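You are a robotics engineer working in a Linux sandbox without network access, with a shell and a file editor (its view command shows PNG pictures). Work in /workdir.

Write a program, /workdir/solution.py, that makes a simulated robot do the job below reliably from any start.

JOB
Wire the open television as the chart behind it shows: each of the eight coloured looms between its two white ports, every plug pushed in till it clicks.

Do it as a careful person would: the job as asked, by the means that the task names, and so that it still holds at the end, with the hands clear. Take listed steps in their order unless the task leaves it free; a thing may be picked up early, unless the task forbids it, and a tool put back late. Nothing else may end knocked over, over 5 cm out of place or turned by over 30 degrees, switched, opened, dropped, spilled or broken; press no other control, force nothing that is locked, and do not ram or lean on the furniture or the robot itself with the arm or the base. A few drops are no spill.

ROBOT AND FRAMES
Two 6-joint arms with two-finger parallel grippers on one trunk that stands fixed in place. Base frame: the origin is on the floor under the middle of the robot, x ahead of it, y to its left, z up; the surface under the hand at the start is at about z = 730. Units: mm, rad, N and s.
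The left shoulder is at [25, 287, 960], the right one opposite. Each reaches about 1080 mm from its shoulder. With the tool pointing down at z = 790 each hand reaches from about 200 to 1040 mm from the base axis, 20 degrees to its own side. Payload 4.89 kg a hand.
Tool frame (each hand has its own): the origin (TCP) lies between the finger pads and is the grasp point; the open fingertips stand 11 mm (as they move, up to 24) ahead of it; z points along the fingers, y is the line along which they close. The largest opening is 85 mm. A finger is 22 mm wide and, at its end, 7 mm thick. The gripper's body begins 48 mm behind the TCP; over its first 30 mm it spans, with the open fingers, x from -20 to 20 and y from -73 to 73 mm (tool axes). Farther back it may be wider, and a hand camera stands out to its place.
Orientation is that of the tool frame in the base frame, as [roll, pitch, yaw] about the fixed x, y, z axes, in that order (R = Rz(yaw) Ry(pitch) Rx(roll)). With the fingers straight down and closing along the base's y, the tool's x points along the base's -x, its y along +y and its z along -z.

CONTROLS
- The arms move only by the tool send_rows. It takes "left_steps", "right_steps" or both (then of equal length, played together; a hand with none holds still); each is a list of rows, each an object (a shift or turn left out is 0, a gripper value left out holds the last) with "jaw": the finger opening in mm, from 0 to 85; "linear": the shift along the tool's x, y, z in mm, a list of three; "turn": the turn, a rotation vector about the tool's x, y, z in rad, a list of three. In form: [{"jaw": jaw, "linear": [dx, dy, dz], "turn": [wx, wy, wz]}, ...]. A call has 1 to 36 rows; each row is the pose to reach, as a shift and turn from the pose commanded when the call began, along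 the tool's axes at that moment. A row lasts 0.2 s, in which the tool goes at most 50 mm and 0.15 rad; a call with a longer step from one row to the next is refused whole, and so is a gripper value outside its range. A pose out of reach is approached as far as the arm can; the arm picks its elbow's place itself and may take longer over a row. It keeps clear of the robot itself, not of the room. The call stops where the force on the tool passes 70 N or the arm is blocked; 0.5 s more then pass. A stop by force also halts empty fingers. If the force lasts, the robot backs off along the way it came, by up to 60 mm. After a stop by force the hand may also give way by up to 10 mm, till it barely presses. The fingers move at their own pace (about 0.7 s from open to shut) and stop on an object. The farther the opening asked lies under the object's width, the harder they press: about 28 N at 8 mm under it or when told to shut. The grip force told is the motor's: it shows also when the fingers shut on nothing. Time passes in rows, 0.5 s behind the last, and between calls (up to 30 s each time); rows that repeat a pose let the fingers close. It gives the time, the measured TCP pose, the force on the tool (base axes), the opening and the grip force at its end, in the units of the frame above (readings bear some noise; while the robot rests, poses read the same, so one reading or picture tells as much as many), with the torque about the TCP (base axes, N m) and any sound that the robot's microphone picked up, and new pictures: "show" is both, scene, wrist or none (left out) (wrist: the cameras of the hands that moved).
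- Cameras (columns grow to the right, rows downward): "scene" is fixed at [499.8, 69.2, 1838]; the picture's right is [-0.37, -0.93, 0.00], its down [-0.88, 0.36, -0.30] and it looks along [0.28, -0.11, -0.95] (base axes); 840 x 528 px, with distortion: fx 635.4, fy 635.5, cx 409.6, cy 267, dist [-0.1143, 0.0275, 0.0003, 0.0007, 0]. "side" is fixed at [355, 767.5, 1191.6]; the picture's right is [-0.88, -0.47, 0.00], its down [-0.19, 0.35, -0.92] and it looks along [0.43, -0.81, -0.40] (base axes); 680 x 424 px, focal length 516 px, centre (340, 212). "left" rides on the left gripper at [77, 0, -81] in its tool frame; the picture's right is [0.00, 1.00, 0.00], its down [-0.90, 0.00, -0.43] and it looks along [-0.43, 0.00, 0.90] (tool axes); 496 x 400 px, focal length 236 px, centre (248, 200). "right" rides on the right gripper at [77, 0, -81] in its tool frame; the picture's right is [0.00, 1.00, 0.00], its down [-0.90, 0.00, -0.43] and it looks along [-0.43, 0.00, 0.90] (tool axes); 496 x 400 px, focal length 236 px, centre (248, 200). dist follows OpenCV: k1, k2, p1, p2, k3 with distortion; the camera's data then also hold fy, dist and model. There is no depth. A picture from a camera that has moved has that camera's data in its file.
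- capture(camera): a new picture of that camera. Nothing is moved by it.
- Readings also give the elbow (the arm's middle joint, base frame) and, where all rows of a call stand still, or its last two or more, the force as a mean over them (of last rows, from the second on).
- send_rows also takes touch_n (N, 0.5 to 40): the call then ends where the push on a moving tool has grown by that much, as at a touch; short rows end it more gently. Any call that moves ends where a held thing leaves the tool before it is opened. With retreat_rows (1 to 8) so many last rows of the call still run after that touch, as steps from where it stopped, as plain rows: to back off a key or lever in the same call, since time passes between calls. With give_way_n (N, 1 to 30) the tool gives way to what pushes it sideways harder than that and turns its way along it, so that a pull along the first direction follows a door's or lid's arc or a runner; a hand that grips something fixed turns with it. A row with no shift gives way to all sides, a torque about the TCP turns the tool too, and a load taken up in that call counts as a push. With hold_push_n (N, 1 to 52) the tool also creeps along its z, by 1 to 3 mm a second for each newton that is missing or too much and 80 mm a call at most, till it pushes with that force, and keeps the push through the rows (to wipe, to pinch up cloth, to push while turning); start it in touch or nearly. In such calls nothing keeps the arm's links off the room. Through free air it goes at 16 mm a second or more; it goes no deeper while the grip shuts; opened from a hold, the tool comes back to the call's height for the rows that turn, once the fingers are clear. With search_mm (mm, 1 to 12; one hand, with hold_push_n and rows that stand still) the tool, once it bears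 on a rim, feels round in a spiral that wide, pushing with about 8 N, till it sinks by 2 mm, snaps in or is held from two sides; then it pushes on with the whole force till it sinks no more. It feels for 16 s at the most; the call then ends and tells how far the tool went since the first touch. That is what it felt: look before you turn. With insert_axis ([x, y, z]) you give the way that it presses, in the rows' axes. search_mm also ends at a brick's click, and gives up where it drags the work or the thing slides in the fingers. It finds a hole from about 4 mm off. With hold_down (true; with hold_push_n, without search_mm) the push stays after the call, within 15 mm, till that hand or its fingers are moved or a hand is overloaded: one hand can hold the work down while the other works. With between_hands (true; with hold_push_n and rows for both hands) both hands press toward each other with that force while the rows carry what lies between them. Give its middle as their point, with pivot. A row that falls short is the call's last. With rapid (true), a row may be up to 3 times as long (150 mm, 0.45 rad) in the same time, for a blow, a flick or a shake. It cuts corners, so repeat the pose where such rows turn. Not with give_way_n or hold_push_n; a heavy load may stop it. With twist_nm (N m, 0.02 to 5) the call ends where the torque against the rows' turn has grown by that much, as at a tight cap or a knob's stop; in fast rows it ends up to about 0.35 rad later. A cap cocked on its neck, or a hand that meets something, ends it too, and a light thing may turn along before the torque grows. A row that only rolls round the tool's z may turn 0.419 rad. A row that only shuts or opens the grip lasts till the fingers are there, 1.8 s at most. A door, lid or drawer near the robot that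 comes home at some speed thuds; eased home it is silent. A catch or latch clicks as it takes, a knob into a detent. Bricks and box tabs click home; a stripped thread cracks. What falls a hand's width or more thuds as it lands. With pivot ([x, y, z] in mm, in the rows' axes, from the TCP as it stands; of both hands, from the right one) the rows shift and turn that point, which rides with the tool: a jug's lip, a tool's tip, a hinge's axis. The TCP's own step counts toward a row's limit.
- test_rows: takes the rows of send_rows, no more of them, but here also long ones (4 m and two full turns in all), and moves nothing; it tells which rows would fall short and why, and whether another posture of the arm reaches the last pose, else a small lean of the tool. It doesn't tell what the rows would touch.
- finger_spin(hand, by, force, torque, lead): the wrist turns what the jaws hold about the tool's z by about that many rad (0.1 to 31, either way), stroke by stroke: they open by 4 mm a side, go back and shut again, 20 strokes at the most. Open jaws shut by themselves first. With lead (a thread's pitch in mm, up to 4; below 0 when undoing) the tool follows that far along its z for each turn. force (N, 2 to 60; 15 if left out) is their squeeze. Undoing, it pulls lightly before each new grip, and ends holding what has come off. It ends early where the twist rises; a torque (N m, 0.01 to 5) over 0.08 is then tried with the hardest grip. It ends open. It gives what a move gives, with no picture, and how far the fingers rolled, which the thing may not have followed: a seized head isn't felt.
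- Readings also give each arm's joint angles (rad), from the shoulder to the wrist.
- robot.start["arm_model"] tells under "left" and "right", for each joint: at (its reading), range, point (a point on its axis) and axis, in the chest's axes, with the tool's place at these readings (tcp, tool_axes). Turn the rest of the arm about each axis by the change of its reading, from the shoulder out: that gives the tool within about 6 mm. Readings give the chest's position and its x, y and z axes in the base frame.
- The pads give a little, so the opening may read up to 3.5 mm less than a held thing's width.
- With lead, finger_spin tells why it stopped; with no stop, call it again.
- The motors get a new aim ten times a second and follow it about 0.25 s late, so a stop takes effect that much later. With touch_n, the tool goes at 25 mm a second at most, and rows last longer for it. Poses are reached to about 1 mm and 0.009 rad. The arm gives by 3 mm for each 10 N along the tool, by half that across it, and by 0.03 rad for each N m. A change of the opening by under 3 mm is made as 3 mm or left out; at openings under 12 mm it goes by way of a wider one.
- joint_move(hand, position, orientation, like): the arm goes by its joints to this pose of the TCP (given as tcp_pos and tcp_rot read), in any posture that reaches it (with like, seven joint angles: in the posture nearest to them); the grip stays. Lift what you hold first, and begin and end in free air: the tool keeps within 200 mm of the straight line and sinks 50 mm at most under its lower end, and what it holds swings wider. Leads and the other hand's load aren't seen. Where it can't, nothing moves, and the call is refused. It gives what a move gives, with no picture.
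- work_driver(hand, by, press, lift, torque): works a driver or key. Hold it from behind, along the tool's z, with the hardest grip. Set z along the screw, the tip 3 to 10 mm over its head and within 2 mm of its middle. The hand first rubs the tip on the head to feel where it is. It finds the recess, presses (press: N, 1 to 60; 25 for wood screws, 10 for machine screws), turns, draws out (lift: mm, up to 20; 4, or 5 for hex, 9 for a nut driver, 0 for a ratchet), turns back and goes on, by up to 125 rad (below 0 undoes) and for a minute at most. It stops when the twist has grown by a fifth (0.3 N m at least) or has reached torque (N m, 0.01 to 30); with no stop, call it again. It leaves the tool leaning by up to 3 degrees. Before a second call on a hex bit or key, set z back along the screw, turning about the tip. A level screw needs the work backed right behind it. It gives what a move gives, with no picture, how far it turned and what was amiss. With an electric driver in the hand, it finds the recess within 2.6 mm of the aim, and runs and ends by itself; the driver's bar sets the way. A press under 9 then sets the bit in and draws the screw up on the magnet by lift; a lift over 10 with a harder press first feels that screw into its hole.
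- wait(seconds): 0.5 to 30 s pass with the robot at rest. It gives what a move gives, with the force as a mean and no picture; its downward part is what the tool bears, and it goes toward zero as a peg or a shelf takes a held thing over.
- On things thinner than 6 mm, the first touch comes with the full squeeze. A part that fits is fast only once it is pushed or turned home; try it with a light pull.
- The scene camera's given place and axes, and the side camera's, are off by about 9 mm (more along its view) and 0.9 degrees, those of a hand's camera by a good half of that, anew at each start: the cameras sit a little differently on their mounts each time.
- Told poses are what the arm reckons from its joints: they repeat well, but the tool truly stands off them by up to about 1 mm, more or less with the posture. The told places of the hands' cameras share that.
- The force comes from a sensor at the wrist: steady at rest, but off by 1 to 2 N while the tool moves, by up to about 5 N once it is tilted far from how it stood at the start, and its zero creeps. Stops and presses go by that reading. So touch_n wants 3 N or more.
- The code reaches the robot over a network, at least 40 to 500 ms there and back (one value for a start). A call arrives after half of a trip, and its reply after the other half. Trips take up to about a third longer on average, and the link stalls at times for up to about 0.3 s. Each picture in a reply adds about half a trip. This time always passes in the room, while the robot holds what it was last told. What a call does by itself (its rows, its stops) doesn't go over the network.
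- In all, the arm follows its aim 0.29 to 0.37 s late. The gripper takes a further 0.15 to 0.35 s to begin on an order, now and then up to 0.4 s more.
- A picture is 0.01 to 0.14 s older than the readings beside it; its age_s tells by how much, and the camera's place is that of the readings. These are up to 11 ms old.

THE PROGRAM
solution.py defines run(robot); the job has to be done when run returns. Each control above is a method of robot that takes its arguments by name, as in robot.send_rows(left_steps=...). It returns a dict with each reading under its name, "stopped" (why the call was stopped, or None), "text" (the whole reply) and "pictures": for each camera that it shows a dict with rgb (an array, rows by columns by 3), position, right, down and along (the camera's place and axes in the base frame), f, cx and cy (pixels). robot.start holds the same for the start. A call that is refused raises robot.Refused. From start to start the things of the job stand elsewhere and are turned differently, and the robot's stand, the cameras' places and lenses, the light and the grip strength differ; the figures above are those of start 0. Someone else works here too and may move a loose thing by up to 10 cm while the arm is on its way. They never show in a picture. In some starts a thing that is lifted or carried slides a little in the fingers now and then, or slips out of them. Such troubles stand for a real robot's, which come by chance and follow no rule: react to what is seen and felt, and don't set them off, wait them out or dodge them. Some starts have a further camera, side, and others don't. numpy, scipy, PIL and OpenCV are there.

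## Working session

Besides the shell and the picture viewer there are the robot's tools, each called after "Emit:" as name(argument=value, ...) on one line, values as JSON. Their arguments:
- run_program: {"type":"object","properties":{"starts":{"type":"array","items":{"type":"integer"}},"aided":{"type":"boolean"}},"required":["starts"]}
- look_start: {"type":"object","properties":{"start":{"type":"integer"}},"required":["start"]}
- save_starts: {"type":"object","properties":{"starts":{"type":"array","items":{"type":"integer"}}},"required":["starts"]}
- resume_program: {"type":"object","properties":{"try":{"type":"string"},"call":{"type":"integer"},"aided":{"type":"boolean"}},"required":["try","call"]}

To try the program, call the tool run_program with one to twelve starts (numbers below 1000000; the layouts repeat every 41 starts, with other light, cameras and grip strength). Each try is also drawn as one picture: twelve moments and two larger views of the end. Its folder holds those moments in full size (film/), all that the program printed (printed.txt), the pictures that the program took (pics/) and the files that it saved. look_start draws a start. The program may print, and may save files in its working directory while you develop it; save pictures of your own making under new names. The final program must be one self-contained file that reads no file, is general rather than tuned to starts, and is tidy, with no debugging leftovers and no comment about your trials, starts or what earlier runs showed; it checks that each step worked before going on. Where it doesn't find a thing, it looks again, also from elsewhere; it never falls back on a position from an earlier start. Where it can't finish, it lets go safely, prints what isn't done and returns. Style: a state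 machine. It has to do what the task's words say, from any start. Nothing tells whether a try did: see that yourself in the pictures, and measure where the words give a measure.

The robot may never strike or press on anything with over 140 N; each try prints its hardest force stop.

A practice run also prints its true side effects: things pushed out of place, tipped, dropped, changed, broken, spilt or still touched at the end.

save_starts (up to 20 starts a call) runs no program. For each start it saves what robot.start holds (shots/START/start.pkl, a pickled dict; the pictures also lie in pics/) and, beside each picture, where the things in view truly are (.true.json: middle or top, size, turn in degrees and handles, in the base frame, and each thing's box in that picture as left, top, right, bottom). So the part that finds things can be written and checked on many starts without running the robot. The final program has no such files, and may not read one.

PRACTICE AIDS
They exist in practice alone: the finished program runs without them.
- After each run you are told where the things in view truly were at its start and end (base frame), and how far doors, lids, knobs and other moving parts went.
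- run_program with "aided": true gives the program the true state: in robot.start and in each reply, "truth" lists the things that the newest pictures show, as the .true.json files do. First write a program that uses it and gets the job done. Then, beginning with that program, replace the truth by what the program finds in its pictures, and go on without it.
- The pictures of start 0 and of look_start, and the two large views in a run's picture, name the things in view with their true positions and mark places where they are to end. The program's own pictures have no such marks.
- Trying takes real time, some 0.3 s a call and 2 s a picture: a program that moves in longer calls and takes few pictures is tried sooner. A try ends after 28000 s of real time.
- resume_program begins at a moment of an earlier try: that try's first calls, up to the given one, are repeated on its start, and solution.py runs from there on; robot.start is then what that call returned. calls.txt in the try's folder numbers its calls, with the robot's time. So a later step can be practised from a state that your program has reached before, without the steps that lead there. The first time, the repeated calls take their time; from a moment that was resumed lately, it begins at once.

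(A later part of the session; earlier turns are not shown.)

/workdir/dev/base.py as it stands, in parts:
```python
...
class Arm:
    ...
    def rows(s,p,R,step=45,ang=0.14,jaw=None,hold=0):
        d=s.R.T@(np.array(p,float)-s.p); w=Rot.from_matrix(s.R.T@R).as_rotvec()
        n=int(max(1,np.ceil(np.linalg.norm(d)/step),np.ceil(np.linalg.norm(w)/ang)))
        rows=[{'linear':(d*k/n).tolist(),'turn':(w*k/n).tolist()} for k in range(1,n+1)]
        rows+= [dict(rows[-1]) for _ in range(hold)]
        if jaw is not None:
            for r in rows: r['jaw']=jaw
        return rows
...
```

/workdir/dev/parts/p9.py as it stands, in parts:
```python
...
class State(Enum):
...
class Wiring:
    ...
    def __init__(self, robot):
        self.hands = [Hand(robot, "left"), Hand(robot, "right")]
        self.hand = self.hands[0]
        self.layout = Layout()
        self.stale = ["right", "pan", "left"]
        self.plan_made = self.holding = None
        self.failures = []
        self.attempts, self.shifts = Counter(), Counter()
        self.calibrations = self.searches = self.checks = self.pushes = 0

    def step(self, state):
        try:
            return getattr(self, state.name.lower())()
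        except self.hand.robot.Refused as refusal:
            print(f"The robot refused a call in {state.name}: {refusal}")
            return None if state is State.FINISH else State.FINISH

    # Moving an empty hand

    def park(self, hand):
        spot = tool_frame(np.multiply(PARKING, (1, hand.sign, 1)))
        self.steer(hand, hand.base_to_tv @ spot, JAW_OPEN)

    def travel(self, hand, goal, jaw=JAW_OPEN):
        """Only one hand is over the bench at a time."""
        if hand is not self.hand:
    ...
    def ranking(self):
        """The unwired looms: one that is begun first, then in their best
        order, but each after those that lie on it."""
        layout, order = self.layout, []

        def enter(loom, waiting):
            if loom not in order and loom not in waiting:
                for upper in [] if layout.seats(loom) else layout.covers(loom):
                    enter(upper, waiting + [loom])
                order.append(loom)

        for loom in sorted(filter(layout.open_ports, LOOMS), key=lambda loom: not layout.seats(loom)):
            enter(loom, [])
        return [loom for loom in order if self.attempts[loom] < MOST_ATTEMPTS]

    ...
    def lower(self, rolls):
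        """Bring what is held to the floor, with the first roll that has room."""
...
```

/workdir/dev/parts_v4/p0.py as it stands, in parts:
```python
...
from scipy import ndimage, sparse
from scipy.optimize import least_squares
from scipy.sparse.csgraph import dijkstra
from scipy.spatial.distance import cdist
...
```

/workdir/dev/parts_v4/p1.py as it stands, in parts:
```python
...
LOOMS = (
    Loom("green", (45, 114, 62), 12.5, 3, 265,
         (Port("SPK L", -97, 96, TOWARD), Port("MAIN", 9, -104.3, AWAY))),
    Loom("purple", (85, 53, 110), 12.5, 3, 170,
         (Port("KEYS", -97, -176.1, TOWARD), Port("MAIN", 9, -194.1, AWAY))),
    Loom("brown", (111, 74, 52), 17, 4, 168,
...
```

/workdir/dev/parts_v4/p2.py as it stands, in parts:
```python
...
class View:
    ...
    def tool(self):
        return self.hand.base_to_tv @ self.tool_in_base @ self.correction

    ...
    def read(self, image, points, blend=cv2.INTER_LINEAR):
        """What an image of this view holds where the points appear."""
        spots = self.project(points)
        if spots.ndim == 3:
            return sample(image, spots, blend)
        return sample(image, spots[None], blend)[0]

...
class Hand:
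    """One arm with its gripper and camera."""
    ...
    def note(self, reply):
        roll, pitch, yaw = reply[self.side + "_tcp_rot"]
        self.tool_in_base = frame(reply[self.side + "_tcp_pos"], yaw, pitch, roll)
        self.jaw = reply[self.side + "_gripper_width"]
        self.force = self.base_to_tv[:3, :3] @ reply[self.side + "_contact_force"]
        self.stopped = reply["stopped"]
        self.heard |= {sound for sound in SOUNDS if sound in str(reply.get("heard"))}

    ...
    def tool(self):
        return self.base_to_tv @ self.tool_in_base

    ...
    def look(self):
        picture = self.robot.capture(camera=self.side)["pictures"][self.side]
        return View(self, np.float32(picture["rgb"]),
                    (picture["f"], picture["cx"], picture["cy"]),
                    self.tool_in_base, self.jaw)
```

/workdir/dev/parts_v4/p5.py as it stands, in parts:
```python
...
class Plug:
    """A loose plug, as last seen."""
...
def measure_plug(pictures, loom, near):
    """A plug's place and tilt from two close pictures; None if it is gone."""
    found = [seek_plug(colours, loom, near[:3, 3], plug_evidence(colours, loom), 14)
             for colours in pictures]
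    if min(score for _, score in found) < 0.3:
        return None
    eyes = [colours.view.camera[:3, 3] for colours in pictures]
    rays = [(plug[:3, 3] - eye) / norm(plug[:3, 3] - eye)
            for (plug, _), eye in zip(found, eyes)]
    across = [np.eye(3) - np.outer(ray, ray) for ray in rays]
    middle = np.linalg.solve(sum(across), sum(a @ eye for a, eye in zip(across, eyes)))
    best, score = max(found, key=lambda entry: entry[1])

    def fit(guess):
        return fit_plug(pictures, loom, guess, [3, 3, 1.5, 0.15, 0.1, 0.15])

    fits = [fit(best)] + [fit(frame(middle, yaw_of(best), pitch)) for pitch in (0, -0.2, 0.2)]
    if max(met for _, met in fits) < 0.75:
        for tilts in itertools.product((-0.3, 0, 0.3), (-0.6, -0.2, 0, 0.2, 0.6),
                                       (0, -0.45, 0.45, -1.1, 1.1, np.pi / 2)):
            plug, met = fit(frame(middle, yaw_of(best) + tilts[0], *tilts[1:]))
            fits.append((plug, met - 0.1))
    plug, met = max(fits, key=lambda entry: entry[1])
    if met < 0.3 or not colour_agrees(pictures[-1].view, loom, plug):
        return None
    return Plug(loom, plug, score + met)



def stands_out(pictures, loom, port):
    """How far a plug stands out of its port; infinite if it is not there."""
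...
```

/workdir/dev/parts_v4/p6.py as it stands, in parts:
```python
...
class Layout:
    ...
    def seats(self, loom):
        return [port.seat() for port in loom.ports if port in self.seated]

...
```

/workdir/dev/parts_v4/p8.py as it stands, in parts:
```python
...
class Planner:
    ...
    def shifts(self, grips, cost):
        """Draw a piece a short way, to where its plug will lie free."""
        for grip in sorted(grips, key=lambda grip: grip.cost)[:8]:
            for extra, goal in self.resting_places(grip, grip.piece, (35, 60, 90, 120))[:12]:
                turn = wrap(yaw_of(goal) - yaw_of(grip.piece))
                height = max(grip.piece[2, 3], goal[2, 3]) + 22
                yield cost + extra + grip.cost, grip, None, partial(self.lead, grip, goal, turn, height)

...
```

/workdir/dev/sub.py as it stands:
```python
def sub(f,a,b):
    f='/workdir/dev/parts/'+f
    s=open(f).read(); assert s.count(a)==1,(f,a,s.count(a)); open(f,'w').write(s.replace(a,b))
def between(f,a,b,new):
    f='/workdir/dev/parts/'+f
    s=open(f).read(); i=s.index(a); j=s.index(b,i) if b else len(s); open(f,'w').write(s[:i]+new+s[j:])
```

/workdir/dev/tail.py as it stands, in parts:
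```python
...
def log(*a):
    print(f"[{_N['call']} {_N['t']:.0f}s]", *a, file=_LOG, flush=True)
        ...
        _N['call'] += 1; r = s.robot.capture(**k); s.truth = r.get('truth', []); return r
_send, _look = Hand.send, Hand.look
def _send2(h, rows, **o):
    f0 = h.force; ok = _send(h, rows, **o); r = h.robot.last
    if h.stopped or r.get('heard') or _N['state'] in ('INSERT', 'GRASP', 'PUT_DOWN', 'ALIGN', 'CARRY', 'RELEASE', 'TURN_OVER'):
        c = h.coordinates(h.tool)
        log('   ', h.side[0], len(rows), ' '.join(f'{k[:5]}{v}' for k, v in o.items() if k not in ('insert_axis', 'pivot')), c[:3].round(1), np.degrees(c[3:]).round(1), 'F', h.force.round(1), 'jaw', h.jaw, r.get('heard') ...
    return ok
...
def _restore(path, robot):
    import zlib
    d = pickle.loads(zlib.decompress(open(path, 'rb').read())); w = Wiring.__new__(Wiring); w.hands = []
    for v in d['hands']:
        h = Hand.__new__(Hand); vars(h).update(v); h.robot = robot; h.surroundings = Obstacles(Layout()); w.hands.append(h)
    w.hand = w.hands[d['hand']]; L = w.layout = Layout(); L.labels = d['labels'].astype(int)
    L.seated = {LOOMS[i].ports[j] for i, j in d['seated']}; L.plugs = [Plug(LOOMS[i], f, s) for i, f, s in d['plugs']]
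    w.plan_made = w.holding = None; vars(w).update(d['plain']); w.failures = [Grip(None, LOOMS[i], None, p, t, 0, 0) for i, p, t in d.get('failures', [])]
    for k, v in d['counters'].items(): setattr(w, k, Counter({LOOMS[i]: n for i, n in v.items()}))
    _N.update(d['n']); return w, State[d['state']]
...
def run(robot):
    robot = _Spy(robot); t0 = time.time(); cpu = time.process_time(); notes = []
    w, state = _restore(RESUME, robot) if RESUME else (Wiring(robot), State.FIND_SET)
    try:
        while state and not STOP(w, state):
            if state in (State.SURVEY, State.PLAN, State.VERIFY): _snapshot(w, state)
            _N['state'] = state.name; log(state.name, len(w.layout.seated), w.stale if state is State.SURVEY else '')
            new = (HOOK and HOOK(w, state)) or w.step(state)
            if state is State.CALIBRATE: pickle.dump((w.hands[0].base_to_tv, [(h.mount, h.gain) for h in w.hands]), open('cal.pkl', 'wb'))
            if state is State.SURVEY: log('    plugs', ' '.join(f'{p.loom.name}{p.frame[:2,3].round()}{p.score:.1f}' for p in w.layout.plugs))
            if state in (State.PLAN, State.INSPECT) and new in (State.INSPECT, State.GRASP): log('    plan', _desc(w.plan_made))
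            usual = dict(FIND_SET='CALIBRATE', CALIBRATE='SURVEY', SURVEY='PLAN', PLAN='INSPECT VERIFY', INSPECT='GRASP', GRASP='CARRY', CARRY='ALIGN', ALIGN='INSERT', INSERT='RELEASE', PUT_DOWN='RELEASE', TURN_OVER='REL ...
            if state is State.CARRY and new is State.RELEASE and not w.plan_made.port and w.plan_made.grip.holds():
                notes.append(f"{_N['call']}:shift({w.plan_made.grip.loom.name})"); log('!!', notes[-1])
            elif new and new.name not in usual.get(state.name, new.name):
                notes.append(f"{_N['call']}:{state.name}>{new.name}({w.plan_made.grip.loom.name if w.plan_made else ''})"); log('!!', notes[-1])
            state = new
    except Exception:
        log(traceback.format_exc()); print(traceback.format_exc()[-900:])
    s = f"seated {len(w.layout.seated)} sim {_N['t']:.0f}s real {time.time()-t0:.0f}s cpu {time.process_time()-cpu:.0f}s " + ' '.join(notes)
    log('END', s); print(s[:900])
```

```bash
cd /workdir/dev; python - <<'E'
from sub import *
sub('p0.py','from scipy.optimize import least_squares\n','')
sub('p2.py','''        self.force = self.base_to_tv[:3, :3] @ reply[self.side + "_contact_force"]\n''','')
sub('p5.py','''    return Plug(loom, plug, score + met)



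def stands_out''','''    return Plug(loom, plug, score + met)


def stands_out''')
between('p9.py','    def step(self, state):','    # Moving an empty hand','''    def step(self, state):
        """A state that is broken off is followed by a fresh look."""
        try:
            return getattr(self, state.name.lower())()
        except (self.hand.robot.Refused, ValueError) as error:
            print(f"{state.name} was broken off: {error}")
        self.upsets += 1
        if state is State.FINISH:
            return None
        if self.upsets > 3 or state in (State.FIND_SET, State.CALIBRATE):
            return State.FINISH
        self.stale = ["pan", "left", "right"]
        return State.PUT_DOWN if self.holding else State.SURVEY

''')
sub('p9.py','self.checks = self.pushes = 0','self.checks = self.pushes = self.upsets = 0')
s=open('tail.py').read()
s=s.replace("f0 = h.force; ok = _send(h, rows, **o); r = h.robot.last","""if _N['state'] == 'CARRY' and _rng.random() < DROP[0] and DROP[1] > 0:
        DROP[1] -= 1; k = _rng.integers(1, len(rows) + 1); _send(h, rows[:k], **o); w0 = h.jaw
        _send(h, [{'jaw': w0 + 14}] * 5); _send(h, [{'jaw': 0.0}] * 4); log('!! INJECTED DROP', h.tool[:3, 3].round(), h.jaw); _NOTES.append(f"{_N['call']}:DROP"); return False
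    ok = _send(h, rows, **o); r = h.robot.last; h.force = h.base_to_tv[:3, :3] @ r[h.side + '_contact_force']""")
s=s.replace("_send, _look = Hand.send, Hand.look","_send, _look = Hand.send, Hand.look; DROP = [0, 0]; _NOTES = []; _rng = np.random.default_rng()")
s=s.replace("notes = []\n","notes = _NOTES\n")
s=s.replace("w.plan_made = w.holding = None; vars(w)","w.plan_made = w.holding = None; w.upsets = 0; vars(w)")
open('tail.py','w').write(s)
E
cat parts/p?.py > /tmp/s.py; python -m pyflakes /tmp/s.py; python -m pycodestyle --max-line-length=100 /tmp/s.py | head; awk 'length>100' /tmp/s.py | wc -l; awk 'length>100{print FILENAME": "FNR": "length}' parts/p?.py
./mk.sh "STOP = lambda w, state: _N['t']>3200; DROP[:] = 0.12, 4"
```

```text
2
parts/p8.py: 182: 104
parts/p9.py: 203: 102
python3.13: No module named pyflakes
python3.13: No module named pycodestyle
```

Emit:
run_program(starts=[39], aided=true)

```text
start 39: the program ran to its end; ended at 1285 s after 544 calls; force stops 0; side effects: none; picture: runs/019_start39/film.png
truly, at the start (base frame, mm): red loom middle [753.0, 218.0, 734.0]; red plug middle [669.0, 260.0, 735.0], turned 64.0 degrees; red plug middle [837.0, 177.0, 735.0], turned -113.0 degrees; orange loom middle [799.0, -489.0, 732.0]; orange plug middle [705.0, -491.0, 735.0], turned 91.0 degrees; orange plug middle [893.0, -487.0, 735.0], turned -89.0 degrees; pink loom middle [702.0, 337.0, 734.0]; pink plug middle [630.0, 395.0, 735.0], turned 57.0 degrees; pink plug middle [767.0, 267.0, 735.0], turned -142.0 degrees; brown loom middle [776.0, 327.0, 732.0]; brown plug middle [708.0, 277.0, 735.0], turned 131.0 degrees; brown plug middle [848.0, 370.0, 735.0], turned -60.0 degrees; blue loom middle [743.0, -372.0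, 732.0]; blue plug middle [649.0, -367.0, 735.0], turned 87.0 degrees; blue plug middle [837.0, -378.0, 735.0], turned -93.0 degrees; green loom middle [877.0, 233.0, 732.0]
truly, at the end (base frame, mm): red loom middle [905.0, -54.0, 766.0]; red plug middle [891.0, 14.0, 773.0], turned 0.0 degrees; red plug middle [891.0, -134.0, 773.0], turned 180.0 degrees; orange loom middle [863.0, -54.0, 767.0]; orange plug middle [853.0, -134.0, 774.0], turned -179.0 degrees; orange plug middle [849.0, 14.0, 774.0], turned 0.0 degrees; pink loom middle [775.0, -31.0, 767.0]; pink plug middle [693.0, -25.0, 773.0], turned 90.0 degrees; pink plug middle [809.0, 14.0, 773.0], turned 0.0 degrees; brown loom middle [739.0, 104.0, 769.0]; brown plug middle [787.0, 85.0, 774.0], turned -89.0 degrees; brown plug middle [693.0, 122.0, 773.0], turned 90.0 degrees; blue loom middle [767.0, -85.0, 767.0]; blue plug middle [693.0, -102.0, 773.0], turned 90.0 degrees; blue plug middle [815.0, -134.0, 774.0], turned 180.0 degrees; green loom middle [741.0, -67.0, 765.0]
seated 16 sim 1285s real 1168s cpu 84s 58:INSERT>ALIGN(red) 256:shift(brown) 288:shift(yellow) 351:DROP 351:CARRY>RELEASE(orange) 379:DROP 379:CARRY>RELEASE(orange) 405:DROP 405:CARRY>RELEASE(orange) 432:DROP 432:CARRY>RELEASE(orange)
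```

```bash
cd /workdir/dev; python - <<'E'
from sub import *
sub('p8.py','''                yield cost + extra + grip.cost, grip, None, partial(self.lead, grip, goal, turn, height)''','''                legs = partial(self.lead, grip, goal, turn, height)
                yield cost + extra + grip.cost, grip, None, legs''')
sub('p9.py','''        for loom in sorted(filter(layout.open_ports, LOOMS), key=lambda loom: not layout.seats(loom)):
''','''        unwired = filter(layout.open_ports, LOOMS)
        for loom in sorted(unwired, key=lambda loom: not layout.seats(loom)):
''')
E
./mk.sh "STOP = lambda w, state: _N['t']>3400; DROP[:] = 0.09, 4"
```

```text
(no output)
```

Emit:
run_program(starts=[50,56,52,48,55,64,70,46,79,123,42,43], aided=true)

```text
start 50: the program ran to its end; ended at 1714 s after 690 calls; force stops 0; side effects: none; picture: runs/020_start50/film.png
truly, at the start (base frame, mm): red loom middle [838.0, 196.0, 734.0]; red plug middle [745.0, 183.0, 735.0], turned 95.0 degrees; red plug middle [932.0, 209.0, 735.0], turned -83.0 degrees; orange loom middle [869.0, -482.0, 732.0]; orange plug middle [775.0, -491.0, 735.0], turned 95.0 degrees; orange plug middle [962.0, -473.0, 735.0], turned -85.0 degrees; pink loom middle [904.0, 255.0, 732.0]; pink plug middle [812.0, 276.0, 735.0], turned 78.0 degrees; pink plug middle [995.0, 235.0, 735.0], turned -102.0 degrees; brown loom middle [842.0, 310.0, 732.0]; brown plug middle [757.0, 306.0, 735.0], turned 93.0 degrees; brown plug middle [926.0, 314.0, 735.0], turned -87.0 degrees; blue loom middle [765.0, -412.0, 732.0]; blue plug middle [672.0, -427.0, 735.0], turned 99.0 degrees; blue plug middle [858.0, -398.0, 735.0], turned -81.0 degrees; green loom middle [910.0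, 184.0, 732.0]
truly, at the end (base frame, mm): red loom middle [939.0, -113.0, 765.0]; red plug middle [941.0, -36.0, 774.0], turned 2.0 degrees; red plug middle [941.0, -184.0, 773.0], turned 179.0 degrees; orange loom middle [898.0, -110.0, 776.0]; orange plug middle [899.0, -36.0, 774.0], turned -179.0 degrees; orange plug middle [903.0, -184.0, 773.0], turned -180.0 degrees; pink loom middle [823.0, -84.0, 767.0]; pink plug middle [859.0, -36.0, 773.0], turned -1.0 degrees; pink plug middle [743.0, -75.0, 774.0], turned 89.0 degrees; brown loom middle [789.0, 55.0, 768.0]; brown plug middle [743.0, 72.0, 773.0], turned 90.0 degrees; brown plug middle [837.0, 35.0, 773.0], turned -90.0 degrees; blue loom middle [817.0, -135.0, 767.0]; blue plug middle [743.0, -152.0, 773.0], turned 90.0 degrees; blue plug middle [865.0, -184.0, 774.0], turned 180.0 degrees; green loom middle [788.0, -121.0, 768.0]
seated 16 sim 1714s real 1814s cpu 138s 50:shift(red) 101:DROP 101:CARRY>RELEASE(green) 133:INSERT>ALIGN(green) 220:shift(brown) 254:shift(yellow) 318:DROP 318:CARRY>RELEASE(pink) 343:CARRY>PUT_DOWN(pink) 361:DROP 361:CARRY>RELEASE(pink) 388:DROP 388:CARRY>RELEASE(pink) 442:INSERT>ALIGN(pink) 444:ALIGN>PUT_DOWN(pink) 553:INSERT>ALIGN(orange) 554:ALIGN>PUT_DOWN(orange) 569:shift(orange) 584:CARRY>RELEASE(orange) 599:PLAN>SURVEY(orange) 624:INSERT>ALIGN(orange)

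start 56: the program ran to its end; ended at 3407 s after 1263 calls; force stops 0; side effects: none; picture: runs/020_start56/film.png
truly, at the start (base frame, mm): red loom middle [952.0, 135.0, 732.0]; red plug middle [858.0, 125.0, 735.0], turned 96.0 degrees; red plug middle [1045.0, 145.0, 735.0], turned -84.0 degrees; orange loom middle [774.0, -532.0, 732.0]; orange plug middle [683.0, -555.0, 735.0], turned 105.0 degrees; orange plug middle [865.0, -507.0, 735.0], turned -75.0 degrees; pink loom middle [830.0, 215.0, 733.0]; pink plug middle [740.0, 190.0, 737.0], turned 105.0 degrees; pink plug middle [921.0, 242.0, 735.0], turned -74.0 degrees; brown loom middle [795.0, 366.0, 732.0]; brown plug middle [729.0, 314.0, 735.0], turned 128.0 degrees; brown plug middle [862.0, 417.0, 735.0], turned -52.0 degrees; blue loom middle [945.0, -378.0, 732.0]; blue plug middle [852.0, -393.0, 735.0], turned 99.0 degrees; blue plug middle [1038.0, -363.0, 735.0], turned -81.0 degrees; green loom middle [806.0, 184.0, 732.0]
truly, at the end (base frame, mm): red loom middle [955.0, -104.0, 767.0]; red plug middle [941.0, -184.0, 774.0], turned -179.0 degrees; red plug middle [941.0, -36.0, 774.0], turned 0.0 degrees; orange loom middle [906.0, -137.0, 776.0]; orange plug middle [883.0, -74.0, 769.0], turned 31.0 degrees; orange plug middle [903.0, -184.0, 773.0], turned 180.0 degrees; pink loom middle [824.0, -83.0, 766.0]; pink plug middle [743.0, -75.0, 773.0], turned 89.0 degrees; pink plug middle [859.0, -36.0, 774.0], turned 0.0 degrees; brown loom middle [790.0, 55.0, 768.0]; brown plug middle [837.0, 35.0, 773.0], turned -90.0 degrees; brown plug middle [743.0, 72.0, 773.0], turned 90.0 degrees; blue loom middle [782.0, -204.0, 768.0]; blue plug middle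 [743.0, -152.0, 773.0], turned 90.0 degrees; blue plug middle [783.0, -257.0, 772.0], turned -126.0 degrees; green loom middle [794.0, -117.0, 767.0]
seated 12 sim 3406s real 3427s cpu 430s 26:CALIBRATE>CALIBRATE() 122:DROP 122:CARRY>RELEASE(green) 152:DROP 152:CARRY>RELEASE(green) 289:shift(brown) 335:INSERT>ALIGN(yellow) 342:INSERT>ALIGN(yellow) 351:INSERT>PUT_DOWN(yellow) 360:PLAN>SURVEY(yellow) 376:GRASP>TURN_OVER(yellow) 390:shift(yellow) 402:GRASP>TURN_OVER(yellow) 416:GRASP>SURVEY(yellow) 426:GRASP>TURN_OVER(yellow) 439:GRASP>TURN_OVER(yellow) 454:GRASP>SURVEY(yellow) 465:shift(yellow) 480:GRASP>SURVEY(yellow) 493:GRASP>SURVEY(yellow) 506:GRASP>SURVEY(yellow) 518:GRASP>SURVEY(yellow) 530:GRASP>SURVEY(yellow) 542:GRASP>SURVEY(yellow) 556:GRASP>SURVEY(yellow) 568:GRASP>SURVEY(yellow) 582:GRASP>SURVEY(yellow) 588:INSPECT>SURVEY(yellow) 594:INSPECT>SURVEY(yellow) 607:shift(red) 626:shift(red) 650:DROP 650:CARRY>RELEASE(red) 674:shift(red) 679:PLAN>SURVEY(red) 792:DROP 792:CARRY>RELEASE(orange) 806:PLAN>SURVEY(orange) 813:PLAN>SURVE

start 52: the program ran to its end; ended at 1799 s after 713 calls; force stops 0; side effects: none; picture: runs/020_start52/film.png
truly, at the start (base frame, mm): red loom middle [958.0, 136.0, 732.0]; red plug middle [871.0, 98.0, 735.0], turned 113.0 degrees; red plug middle [1044.0, 172.0, 735.0], turned -67.0 degrees; orange loom middle [824.0, -549.0, 732.0]; orange plug middle [732.0, -528.0, 735.0], turned 77.0 degrees; orange plug middle [915.0, -570.0, 735.0], turned -103.0 degrees; pink loom middle [808.0, 225.0, 732.0]; pink plug middle [716.0, 205.0, 735.0], turned 102.0 degrees; pink plug middle [900.0, 245.0, 735.0], turned -78.0 degrees; brown loom middle [966.0, 301.0, 732.0]; brown plug middle [884.0, 323.0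, 735.0], turned 75.0 degrees; brown plug middle [1047.0, 278.0, 735.0], turned -105.0 degrees; blue loom middle [907.0, -455.0, 732.0]; blue plug middle [813.0, -466.0, 735.0], turned 97.0 degrees; blue plug middle [1000.0, -444.0, 735.0], turned -83.0 degrees; green loom middle [824.0, 152.0, 732.0]
truly, at the end (base frame, mm): red loom middle [955.0, -153.0, 767.0]; red plug middle [941.0, -234.0, 773.0], turned 180.0 degrees; red plug middle [941.0, -86.0, 774.0], turned -1.0 degrees; orange loom middle [899.0, -165.0, 775.0]; orange plug middle [899.0, -86.0, 774.0], turned 0.0 degrees; orange plug middle [903.0, -234.0, 773.0], turned 180.0 degrees; pink loom middle [825.0, -131.0, 766.0]; pink plug middle [743.0, -125.0, 773.0], turned 90.0 degrees; pink plug middle [859.0, -86.0, 773.0], turned 0.0 degrees; brown loom middle [794.0, 23.0, 767.0]; brown plug middle [837.0, -15.0, 773.0], turned -90.0 degrees; brown plug middle [743.0, 22.0, 773.0], turned 90.0 degrees; blue loom middle [817.0, -185.0, 767.0]; blue plug middle [865.0, -234.0, 774.0], turned 180.0 degrees; blue plug middle [743.0, -202.0, 773.0], turned 90.0 degrees; green loom middle [789.0, -169.0, 766.0]
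seated 16 sim 1799s real 1845s cpu 159s 219:INSERT>ALIGN(yellow) 243:DROP 243:CARRY>RELEASE(pink) 267:shift(pink) 322:shift(red) 342:shift(red) 362:shift(red) 418:INSERT>ALIGN(red) 425:INSERT>ALIGN(red) 433:INSERT>PUT_DOWN(red) 492:DROP 492:CARRY>RELEASE(orange) 510:INSPECT>SURVEY(orange) 512:PLAN>SURVEY(orange) 519:PLAN>SURVEY(orange) 563:DROP 563:CARRY>RELEASE(orange) 582:INSPECT>SURVEY(orange) 593:shift(orange) 606:shift(orange) 620:shift(orange) 634:shift(orange)

start 48: the program ran to its end; ended at 1923 s after 808 calls; force stops 0; side effects: none; picture: runs/020_start48/film.png
truly, at the start (base frame, mm): red loom middle [860.0, 160.0, 732.0]; red plug middle [766.0, 160.0, 735.0], turned 90.0 degrees; red plug middle [954.0, 160.0, 735.0], turned -90.0 degrees; orange loom middle [853.0, -488.0, 732.0]; orange plug middle [763.0, -459.0, 735.0], turned 74.0 degrees; orange plug middle [944.0, -511.0, 735.0], turned -106.0 degrees; pink loom middle [965.0, 187.0, 732.0]; pink plug middle [871.0, 177.0, 735.0], turned 96.0 degrees; pink plug middle [1058.0, 196.0, 735.0], turned -84.0 degrees; brown loom middle [852.0, 337.0, 732.0]; brown plug middle [774.0, 304.0, 735.0], turned 113.0 degrees; brown plug middle [930.0, 370.0, 735.0], turned -67.0 degrees; blue loom middle [866.0, -389.0, 732.0]; blue plug middle [777.0, -418.0, 735.0], turned 108.0 degrees; blue plug middle [956.0, -360.0, 735.0], turned -72.0 degrees; green loom middle [825.0, 257.0, 732.0]
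truly, at the end (base frame, mm): red loom middle [954.0, -103.0, 766.0]; red plug middle [941.0, -184.0, 773.0], turned 180.0 degrees; red plug middle [941.0, -36.0, 773.0], turned 0.0 degrees; orange loom middle [906.0, -95.0, 780.0]; orange plug middle [897.0, -7.0, 773.0], turned 3.0 degrees; orange plug middle [917.0, -181.0, 774.0], turned -156.0 degrees; pink loom middle [825.0, -81.0, 767.0]; pink plug middle [743.0, -75.0, 773.0], turned 90.0 degrees; pink plug middle [859.0, -36.0, 773.0], turned 0.0 degrees; brown loom middle [794.0, 73.0, 767.0]; brown plug middle [837.0, 35.0, 773.0], turned -90.0 degrees; brown plug middle [743.0, 72.0, 774.0], turned 90.0 degrees; blue loom middle [817.0, -156.0, 767.0]; blue plug middle [743.0, -152.0, 773.0], turned 90.0 degrees; blue plug middle [865.0, -184.0, 774.0], turned 180.0 degrees; green loom middle [790.0, -118.0, 765.0]
Not done: the orange loom is not plugged into POWER.
Not done: the orange loom is not plugged into MAIN.
seated 14 sim 1923s real 1927s cpu 200s 141:DROP 141:CARRY>RELEASE(brown) 302:shift(red) 331:DROP 331:CARRY>RELEASE(red) 359:shift(red) 439:DROP 439:CARRY>RELEASE(orange) 458:INSPECT>SURVEY(orange) 460:PLAN>SURVEY(orange) 467:PLAN>SURVEY(orange) 509:CARRY>PUT_DOWN(orange) 523:CARRY>PUT_DOWN(orange) 537:CARRY>PUT_DOWN(orange) 550:GRASP>SURVEY(orange) 563:DROP 563:CARRY>RELEASE(orange) 582:INSPECT>SURVEY(orange) 592:GRASP>SURVEY(orange) 603:GRASP>SURVEY(orange) 614:CARRY>PUT_DOWN(orange) 627:GRASP>SURVEY(orange) 637:GRASP>SURVEY(orange) 648:CARRY>PUT_DOWN(orange) 662:GRASP>SURVEY(orange) 673:CARRY>PUT_DOWN(orange) 682:INSPECT>SURVEY() 693:GRASP>SURVEY(orange) 704:CARRY>PUT_DOWN(orange) 707:RELEASE>VERIFY(orange) 719:VERIFY>SURVEY(orange) 721:PLAN>SURVEY()

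start 55: the program ran to its end; ended at 1477 s after 598 calls; force stops 0; side effects: none; picture: runs/020_start55/film.png
truly, at the start (base frame, mm): red loom middle [892.0, 155.0, 732.0]; red plug middle [803.0, 185.0, 735.0], turned 71.0 degrees; red plug middle [981.0, 124.0, 735.0], turned -109.0 degrees; orange loom middle [792.0, -450.0, 736.0]; orange plug middle [701.0, -423.0, 735.0], turned 73.0 degrees; orange plug middle [882.0, -477.0, 735.0], turned -107.0 degrees; pink loom middle [745.0, 284.0, 734.0]; pink plug middle [684.0, 351.0, 735.0], turned 53.0 degrees; pink plug middle [776.0, 196.0, 735.0], turned -175.0 degrees; brown loom middle [760.0, 271.0, 733.0]; brown plug middle [684.0, 233.0, 735.0], turned 116.0 degrees; brown plug middle [835.0, 308.0, 735.0], turned -64.0 degrees; blue loom middle [799.0, -398.0, 732.0]; blue plug middle [708.0, -373.0, 735.0], turned 75.0 degrees; blue plug middle [889.0, -423.0, 735.0], turned -105.0 degrees; green loom middle [843.0, 257.0, 733.0]
truly, at the end (base frame, mm): red loom middle [961.0, -105.0, 767.0]; red plug middle [941.0, -184.0, 774.0], turned 179.0 degrees; red plug middle [941.0, -36.0, 774.0], turned 2.0 degrees; orange loom middle [916.0, -104.0, 768.0]; orange plug middle [899.0, -36.0, 773.0], turned 0.0 degrees; orange plug middle [903.0, -184.0, 773.0], turned 180.0 degrees; pink loom middle [824.0, -83.0, 766.0]; pink plug middle [859.0, -36.0, 774.0], turned 0.0 degrees; pink plug middle [743.0, -75.0, 773.0], turned 90.0 degrees; brown loom middle [789.0, 55.0, 768.0]; brown plug middle [743.0, 72.0, 773.0], turned 90.0 degrees; brown plug middle [837.0, 35.0, 774.0], turned -90.0 degrees; blue loom middle [817.0, -142.0, 776.0]; blue plug middle [743.0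, -153.0, 773.0], turned -93.0 degrees; blue plug middle [865.0, -184.0, 774.0], turned -179.0 degrees; green loom middle [791.0, -118.0, 769.0]
seated 16 sim 1477s real 1588s cpu 140s 144:DROP 144:CARRY>RELEASE(purple) 174:DROP 174:CARRY>RELEASE(purple) 220:shift(purple) 278:shift(brown) 399:shift(red) 420:shift(red) 451:INSERT>ALIGN(red) 474:shift(red) 535:DROP 535:CARRY>RELEASE(blue) 561:shift(blue)

start 64: the program ran to its end; ended at 1454 s after 625 calls; force stops 0; side effects: none; picture: runs/020_start64/film.png
truly, at the start (base frame, mm): red loom middle [882.0, 88.0, 732.0]; red plug middle [789.0, 101.0, 735.0], turned 82.0 degrees; red plug middle [975.0, 75.0, 735.0], turned -98.0 degrees; orange loom middle [805.0, -496.0, 732.0]; orange plug middle [713.0, -518.0, 735.0], turned 103.0 degrees; orange plug middle [896.0, -474.0, 735.0], turned -77.0 degrees; pink loom middle [934.0, 202.0, 734.0]; pink plug middle [845.0, 231.0, 735.0], turned 73.0 degrees; pink plug middle [1023.0, 172.0, 735.0], turned -108.0 degrees; brown loom middle [963.0, 294.0, 732.0]; brown plug middle [880.0, 308.0, 735.0], turned 81.0 degrees; brown plug middle [1046.0, 280.0, 735.0], turned -99.0 degrees; blue loom middle [797.0, -412.0, 732.0]; blue plug middle [702.0, -413.0, 735.0], turned 91.0 degrees; blue plug middle [891.0, -411.0, 735.0], turned -89.0 degrees; green loom middle [930.0, 199.0, 732.0]
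truly, at the end (base frame, mm): red loom middle [957.0, -156.0, 767.0]; red plug middle [941.0, -234.0, 773.0], turned 180.0 degrees; red plug middle [941.0, -86.0, 774.0], turned 0.0 degrees; orange loom middle [915.0, -154.0, 766.0]; orange plug middle [903.0, -234.0, 773.0], turned 179.0 degrees; orange plug middle [899.0, -86.0, 773.0], turned 0.0 degrees; pink loom middle [820.0, -122.0, 767.0]; pink plug middle [743.0, -125.0, 773.0], turned 90.0 degrees; pink plug middle [859.0, -86.0, 773.0], turned 0.0 degrees; brown loom middle [774.0, 13.0, 769.0]; brown plug middle [837.0, -15.0, 773.0], turned -91.0 degrees; brown plug middle [743.0, 22.0, 773.0], turned 90.0 degrees; blue loom middle [817.0, -185.0, 768.0]; blue plug middle [743.0, -202.0, 774.0], turned 90.0 degrees; blue plug middle [865.0, -234.0, 773.0], turned 180.0 degrees; green loom middle [793.0, -166.0, 769.0]
seated 16 sim 1454s real 1604s cpu 160s 97:DROP 97:CARRY>RELEASE(green) 127:DROP 127:CARRY>RELEASE(green) 155:DROP 155:CARRY>RELEASE(green) 177:GRASP>TURN_OVER(green) 197:DROP 197:CARRY>RELEASE(green) 220:GRASP>TURN_OVER(green) 233:GRASP>TURN_OVER(green) 246:GRASP>TURN_OVER(green) 259:GRASP>TURN_OVER(green) 406:shift(yellow) 457:PLAN>SURVEY(yellow) 562:shift(blue)

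start 70: the program ran to its end; ended at 1092 s after 457 calls; force stops 0; side effects: none; picture: runs/020_start70/film.png
truly, at the start (base frame, mm): red loom middle [725.0, 17.0, 732.0]; red plug middle [631.0, 20.0, 735.0], turned 88.0 degrees; red plug middle [819.0, 14.0, 735.0], turned -92.0 degrees; orange loom middle [910.0, -538.0, 733.0]; orange plug middle [825.0, -578.0, 737.0], turned 116.0 degrees; orange plug middle [995.0, -498.0, 735.0], turned -66.0 degrees; pink loom middle [863.0, 90.0, 732.0]; pink plug middle [769.0, 97.0, 735.0], turned 86.0 degrees; pink plug middle [957.0, 84.0, 735.0], turned -94.0 degrees; brown loom middle [777.0, 187.0, 732.0]; brown plug middle [697.0, 160.0, 735.0], turned 108.0 degrees; brown plug middle [857.0, 213.0, 735.0], turned -72.0 degrees; blue loom middle [808.0, -533.0, 732.0]; blue plug middle [715.0, -547.0, 735.0], turned 99.0 degrees; blue plug middle [901.0, -519.0, 735.0], turned -81.0 degrees; green loom middle [801.0, 56.0, 732.0]
truly, at the end (base frame, mm): red loom middle [904.0, -254.0, 767.0]; red plug middle [891.0, -334.0, 774.0], turned 180.0 degrees; red plug middle [891.0, -186.0, 773.0], turned 0.0 degrees; orange loom middle [865.0, -254.0, 766.0]; orange plug middle [853.0, -334.0, 773.0], turned 178.0 degrees; orange plug middle [849.0, -186.0, 773.0], turned 0.0 degrees; pink loom middle [775.0, -232.0, 767.0]; pink plug middle [693.0, -225.0, 773.0], turned 90.0 degrees; pink plug middle [809.0, -186.0, 773.0], turned 0.0 degrees; brown loom middle [745.0, -77.0, 767.0]; brown plug middle [693.0, -78.0, 774.0], turned 90.0 degrees; brown plug middle [787.0, -115.0, 774.0], turned -90.0 degrees; blue loom middle [767.0, -285.0, 767.0]; blue plug middle [815.0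, -334.0, 774.0], turned 180.0 degrees; blue plug middle [693.0, -302.0, 773.0], turned 90.0 degrees; green loom middle [738.0, -269.0, 766.0]
seated 16 sim 1092s real 1175s cpu 91s 142:DROP 142:CARRY>RELEASE(purple) 190:DROP 190:CARRY>RELEASE(purple)

start 46: the program ran to its end; ended at 1569 s after 625 calls; force stops 0; side effects: none; picture: runs/020_start46/film.png
truly, at the start (base frame, mm): red loom middle [822.0, 99.0, 732.0]; red plug middle [730.0, 122.0, 735.0], turned 76.0 degrees; red plug middle [913.0, 76.0, 735.0], turned -104.0 degrees; orange loom middle [711.0, -453.0, 732.0]; orange plug middle [618.0, -438.0, 735.0], turned 81.0 degrees; orange plug middle [804.0, -467.0, 735.0], turned -99.0 degrees; pink loom middle [761.0, 105.0, 734.0]; pink plug middle [670.0, 82.0, 735.0], turned 104.0 degrees; pink plug middle [852.0, 129.0, 735.0], turned -76.0 degrees; brown loom middle [915.0, 177.0, 732.0]; brown plug middle [830.0, 178.0, 735.0], turned 89.0 degrees; brown plug middle [999.0, 176.0, 735.0], turned -91.0 degrees; blue loom middle [798.0, -438.0, 732.0]; blue plug middle [704.0, -428.0, 735.0], turned 84.0 degrees; blue plug middle [892.0, -447.0, 735.0], turned -96.0 degrees; green loom middle [842.0, 203.0, 732.0]
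truly, at the end (base frame, mm): red loom middle [906.0, -154.0, 766.0]; red plug middle [891.0, -86.0, 774.0], turned 0.0 degrees; red plug middle [891.0, -234.0, 773.0], turned 180.0 degrees; orange loom middle [864.0, -153.0, 767.0]; orange plug middle [849.0, -86.0, 773.0], turned 0.0 degrees; orange plug middle [853.0, -234.0, 773.0], turned 180.0 degrees; pink loom middle [763.0, -120.0, 769.0]; pink plug middle [693.0, -125.0, 773.0], turned -90.0 degrees; pink plug middle [809.0, -86.0, 773.0], turned -180.0 degrees; brown loom middle [744.0, 23.0, 767.0]; brown plug middle [787.0, -15.0, 773.0], turned -90.0 degrees; brown plug middle [693.0, 22.0, 773.0], turned 90.0 degrees; blue loom middle [765.0, -209.0, 767.0]; blue plug middle [693.0, -202.0, 773.0], turned 90.0 degrees; blue plug middle [815.0, -234.0, 773.0], turned 178.0 degrees; green loom middle [735.0, -172.0, 765.0]
seated 16 sim 1569s real 1660s cpu 173s 88:INSPECT>SURVEY(purple) 102:shift(purple) 143:shift(purple) 179:DROP 179:CARRY>RELEASE(brown) 256:DROP 256:CARRY>RELEASE(yellow) 274:INSPECT>SURVEY() 284:GRASP>SURVEY(yellow) 294:GRASP>TURN_OVER(yellow) 365:PLAN>SURVEY(red) 401:GRASP>TURN_OVER(pink) 411:INSPECT>SURVEY() 423:GRASP>TURN_OVER(pink) 438:GRASP>TURN_OVER(pink) 566:DROP 566:CARRY>RELEASE(blue) 589:shift(blue)

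start 79: the program ran to its end; ended at 1650 s after 601 calls; force stops 0; side effects: none; picture: runs/020_start79/film.png
truly, at the start (base frame, mm): red loom middle [780.0, 184.0, 732.0]; red plug middle [686.0, 181.0, 735.0], turned 91.0 degrees; red plug middle [874.0, 186.0, 735.0], turned -89.0 degrees; orange loom middle [877.0, -493.0, 732.0]; orange plug middle [792.0, -451.0, 735.0], turned 64.0 degrees; orange plug middle [962.0, -533.0, 735.0], turned -116.0 degrees; pink loom middle [791.0, 354.0, 732.0]; pink plug middle [710.0, 305.0, 735.0], turned 121.0 degrees; pink plug middle [872.0, 402.0, 735.0], turned -59.0 degrees; brown loom middle [904.0, 402.0, 734.0]; brown plug middle [821.0, 381.0, 735.0], turned 109.0 degrees; brown plug middle [981.0, 436.0, 735.0], turned -71.0 degrees; blue loom middle [857.0, -341.0, 732.0]; blue plug middle [763.0, -330.0, 735.0], turned 83.0 degrees; blue plug middle [950.0, -352.0, 735.0], turned -97.0 degrees; green loom middle [906.0, 241.0, 732.0]
truly, at the end (base frame, mm): red loom middle [960.0, -54.0, 766.0]; red plug middle [941.0, -134.0, 773.0], turned 180.0 degrees; red plug middle [941.0, 14.0, 774.0], turned 0.0 degrees; orange loom middle [912.0, -54.0, 766.0]; orange plug middle [899.0, 14.0, 773.0], turned 0.0 degrees; orange plug middle [903.0, -134.0, 774.0], turned -180.0 degrees; pink loom middle [825.0, -30.0, 767.0]; pink plug middle [859.0, 14.0, 773.0], turned 0.0 degrees; pink plug middle [743.0, -25.0, 773.0], turned 90.0 degrees; brown loom middle [779.0, 103.0, 769.0]; brown plug middle [743.0, 122.0, 774.0], turned 90.0 degrees; brown plug middle [837.0, 85.0, 773.0], turned -91.0 degrees; blue loom middle [817.0, -85.0, 767.0]; blue plug middle [743.0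, -102.0, 773.0], turned 90.0 degrees; blue plug middle [865.0, -134.0, 774.0], turned 180.0 degrees; green loom middle [790.0, -68.0, 766.0]
seated 16 sim 1650s real 1667s cpu 136s 93:shift(purple) 291:shift(red) 341:shift(red) 357:shift(red) 373:shift(red) 413:DROP 413:CARRY>PUT_DOWN(orange) 436:DROP 436:CARRY>RELEASE(orange) 464:DROP 464:CARRY>RELEASE(orange) 490:DROP 490:CARRY>RELEASE(orange)

start 123: the program ran to its end; ended at 1717 s after 733 calls; force stops 0; side effects: none; picture: runs/020_start123/film.png
truly, at the start (base frame, mm): red loom middle [734.0, 220.0, 732.0]; red plug middle [643.0, 243.0, 735.0], turned 75.0 degrees; red plug middle [825.0, 196.0, 735.0], turned -105.0 degrees; orange loom middle [709.0, -483.0, 732.0]; orange plug middle [627.0, -438.0, 735.0], turned 61.0 degrees; orange plug middle [792.0, -528.0, 735.0], turned -119.0 degrees; pink loom middle [750.0, 332.0, 732.0]; pink plug middle [657.0, 318.0, 735.0], turned 98.0 degrees; pink plug middle [844.0, 345.0, 735.0], turned -82.0 degrees; brown loom middle [828.0, 402.0, 732.0]; brown plug middle [745.0, 387.0, 735.0], turned 100.0 degrees; brown plug middle [911.0, 417.0, 735.0], turned -80.0 degrees; blue loom middle [920.0, -361.0, 732.0]; blue plug middle [836.0, -319.0, 735.0], turned 65.0 degrees; blue plug middle [1003.0, -405.0, 735.0], turned -118.0 degrees; green loom middle [867.0, 303.0, 732.0]
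truly, at the end (base frame, mm): red loom middle [905.0, -54.0, 767.0]; red plug middle [891.0, 14.0, 774.0], turned 0.0 degrees; red plug middle [891.0, -134.0, 774.0], turned 180.0 degrees; orange loom middle [859.0, -55.0, 768.0]; orange plug middle [853.0, -134.0, 774.0], turned -180.0 degrees; orange plug middle [849.0, 14.0, 773.0], turned 0.0 degrees; pink loom middle [774.0, -33.0, 767.0]; pink plug middle [693.0, -25.0, 773.0], turned 90.0 degrees; pink plug middle [809.0, 14.0, 773.0], turned 0.0 degrees; brown loom middle [742.0, 108.0, 766.0]; brown plug middle [787.0, 85.0, 773.0], turned -90.0 degrees; brown plug middle [693.0, 122.0, 774.0], turned 90.0 degrees; blue loom middle [767.0, -85.0, 767.0]; blue plug middle [815.0, -134.0, 773.0], turned 180.0 degrees; blue plug middle [693.0, -102.0, 773.0], turned 90.0 degrees; green loom middle [784.0, -163.0, 765.0]
Not done: the green loom is not plugged into SPK L.
Not done: the green loom is not plugged into MAIN.
seated 14 sim 1717s real 1754s cpu 212s 50:DROP 50:CARRY>RELEASE(green) 73:GRASP>TURN_OVER(green) 88:GRASP>TURN_OVER(green) 103:GRASP>TURN_OVER(green) 117:GRASP>TURN_OVER(green) 131:GRASP>TURN_OVER(green) 146:GRASP>TURN_OVER(green) 161:GRASP>TURN_OVER(green) 176:GRASP>TURN_OVER(green) 191:GRASP>TURN_OVER(green) 207:GRASP>TURN_OVER(green) 221:GRASP>TURN_OVER(green) 237:GRASP>TURN_OVER(green) 251:GRASP>TURN_OVER(green) 266:shift(green) 279:GRASP>TURN_OVER(green) 292:GRASP>TURN_OVER(green) 305:GRASP>TURN_OVER(green) 318:GRASP>TURN_OVER(green) 331:GRASP>TURN_OVER(green) 394:DROP 394:CARRY>RELEASE(brown) 422:DROP 422:CARRY>RELEASE(brown) 662:DROP 662:CARRY>RELEASE(blue)

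start 42: the program ran to its end; ended at 1447 s after 569 calls; force stops 0; side effects: none; picture: runs/020_start42/film.png
truly, at the start (base frame, mm): red loom middle [748.0, 194.0, 732.0]; red plug middle [656.0, 175.0, 735.0], turned 101.0 degrees; red plug middle [840.0, 213.0, 735.0], turned -79.0 degrees; orange loom middle [772.0, -421.0, 732.0]; orange plug middle [702.0, -482.0, 735.0], turned 136.0 degrees; orange plug middle [852.0, -369.0, 735.0], turned -63.0 degrees; pink loom middle [832.0, 237.0, 732.0]; pink plug middle [738.0, 245.0, 735.0], turned 85.0 degrees; pink plug middle [925.0, 229.0, 735.0], turned -95.0 degrees; brown loom middle [719.0, 364.0, 732.0]; brown plug middle [639.0, 335.0, 735.0], turned 110.0 degrees; brown plug middle [798.0, 392.0, 735.0], turned -70.0 degrees; blue loom middle [840.0, -362.0, 737.0]; blue plug middle [746.0, -368.0, 735.0], turned 92.0 degrees; blue plug middle [934.0, -360.0, 735.0], turned -88.0 degrees; green loom middle [813.0, 258.0, 732.0]
truly, at the end (base frame, mm): red loom middle [904.0, -54.0, 767.0]; red plug middle [891.0, -134.0, 774.0], turned 180.0 degrees; red plug middle [891.0, 14.0, 774.0], turned 0.0 degrees; orange loom middle [864.0, -54.0, 767.0]; orange plug middle [849.0, 14.0, 774.0], turned 0.0 degrees; orange plug middle [853.0, -134.0, 773.0], turned 180.0 degrees; pink loom middle [775.0, -31.0, 768.0]; pink plug middle [693.0, -25.0, 773.0], turned 90.0 degrees; pink plug middle [809.0, 14.0, 773.0], turned 0.0 degrees; brown loom middle [744.0, 123.0, 767.0]; brown plug middle [787.0, 85.0, 773.0], turned -91.0 degrees; brown plug middle [693.0, 122.0, 774.0], turned 90.0 degrees; blue loom middle [769.0, -85.0, 771.0]; blue plug middle [693.0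, -102.0, 773.0], turned 90.0 degrees; blue plug middle [815.0, -134.0, 774.0], turned 180.0 degrees; green loom middle [743.0, -67.0, 766.0]
seated 16 sim 1447s real 1550s cpu 122s 93:DROP 93:CARRY>RELEASE(purple) 121:DROP 121:CARRY>RELEASE(purple) 233:DROP 233:CARRY>RELEASE(yellow) 263:DROP 263:CARRY>RELEASE(yellow) 319:INSERT>ALIGN(yellow) 327:INSERT>ALIGN(yellow) 335:INSERT>PUT_DOWN(yellow) 350:CARRY>RELEASE(yellow)

start 43: the program ran to its end; ended at 1794 s after 752 calls; force stops 0; side effects: none; picture: runs/020_start43/film.png
truly, at the start (base frame, mm): red loom middle [837.0, 204.0, 732.0]; red plug middle [743.0, 214.0, 735.0], turned 83.0 degrees; red plug middle [930.0, 192.0, 735.0], turned -97.0 degrees; orange loom middle [883.0, -441.0, 732.0]; orange plug middle [790.0, -452.0, 735.0], turned 97.0 degrees; orange plug middle [977.0, -429.0, 735.0], turned -83.0 degrees; pink loom middle [720.0, 316.0, 732.0]; pink plug middle [629.0, 293.0, 735.0], turned 105.0 degrees; pink plug middle [811.0, 340.0, 735.0], turned -75.0 degrees; brown loom middle [882.0, 395.0, 732.0]; brown plug middle [799.0, 405.0, 735.0], turned 83.0 degrees; brown plug middle [966.0, 385.0, 735.0], turned -97.0 degrees; blue loom middle [732.0, -355.0, 732.0]; blue plug middle [639.0, -337.0, 735.0], turned 79.0 degrees; blue plug middle [824.0, -373.0, 735.0], turned -101.0 degrees; green loom middle [859.0, 278.0, 732.0]
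truly, at the end (base frame, mm): red loom middle [905.0, -54.0, 766.0]; red plug middle [891.0, 14.0, 773.0], turned 0.0 degrees; red plug middle [891.0, -134.0, 773.0], turned 180.0 degrees; orange loom middle [864.0, -54.0, 767.0]; orange plug middle [853.0, -134.0, 773.0], turned -180.0 degrees; orange plug middle [849.0, 14.0, 774.0], turned 0.0 degrees; pink loom middle [775.0, -31.0, 768.0]; pink plug middle [809.0, 14.0, 773.0], turned 0.0 degrees; pink plug middle [693.0, -25.0, 773.0], turned 90.0 degrees; brown loom middle [743.0, 123.0, 767.0]; brown plug middle [787.0, 85.0, 773.0], turned -90.0 degrees; brown plug middle [693.0, 122.0, 773.0], turned 90.0 degrees; blue loom middle [767.0, -85.0, 767.0]; blue plug middle [693.0, -102.0, 773.0], turned 90.0 degrees; blue plug middle [815.0, -134.0, 774.0], turned 180.0 degrees; green loom middle [742.0, -68.0, 765.0]
seated 16 sim 1794s real 1945s cpu 196s 51:DROP 51:CARRY>RELEASE(green) 80:DROP 80:CARRY>RELEASE(green) 129:DROP 129:CARRY>RELEASE(green) 162:INSPECT>SURVEY(purple) 166:INSPECT>SURVEY(purple) 179:shift(purple) 221:shift(purple) 260:DROP 260:CARRY>RELEASE(brown) 315:INSPECT>SURVEY(yellow) 356:GRASP>SURVEY(yellow) 375:INSERT>ALIGN(yellow) 382:INSERT>ALIGN(yellow) 384:ALIGN>PUT_DOWN(yellow) 394:INSPECT>SURVEY(yellow) 406:GRASP>SURVEY(yellow) 417:GRASP>TURN_OVER(yellow) 432:GRASP>TURN_OVER(yellow) 447:GRASP>TURN_OVER(yellow) 461:GRASP>TURN_OVER(yellow) 476:GRASP>TURN_OVER(yellow) 492:CARRY>RELEASE(yellow) 516:GRASP>SURVEY(yellow) 528:shift(yellow) 541:GRASP>TURN_OVER(yellow)
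```

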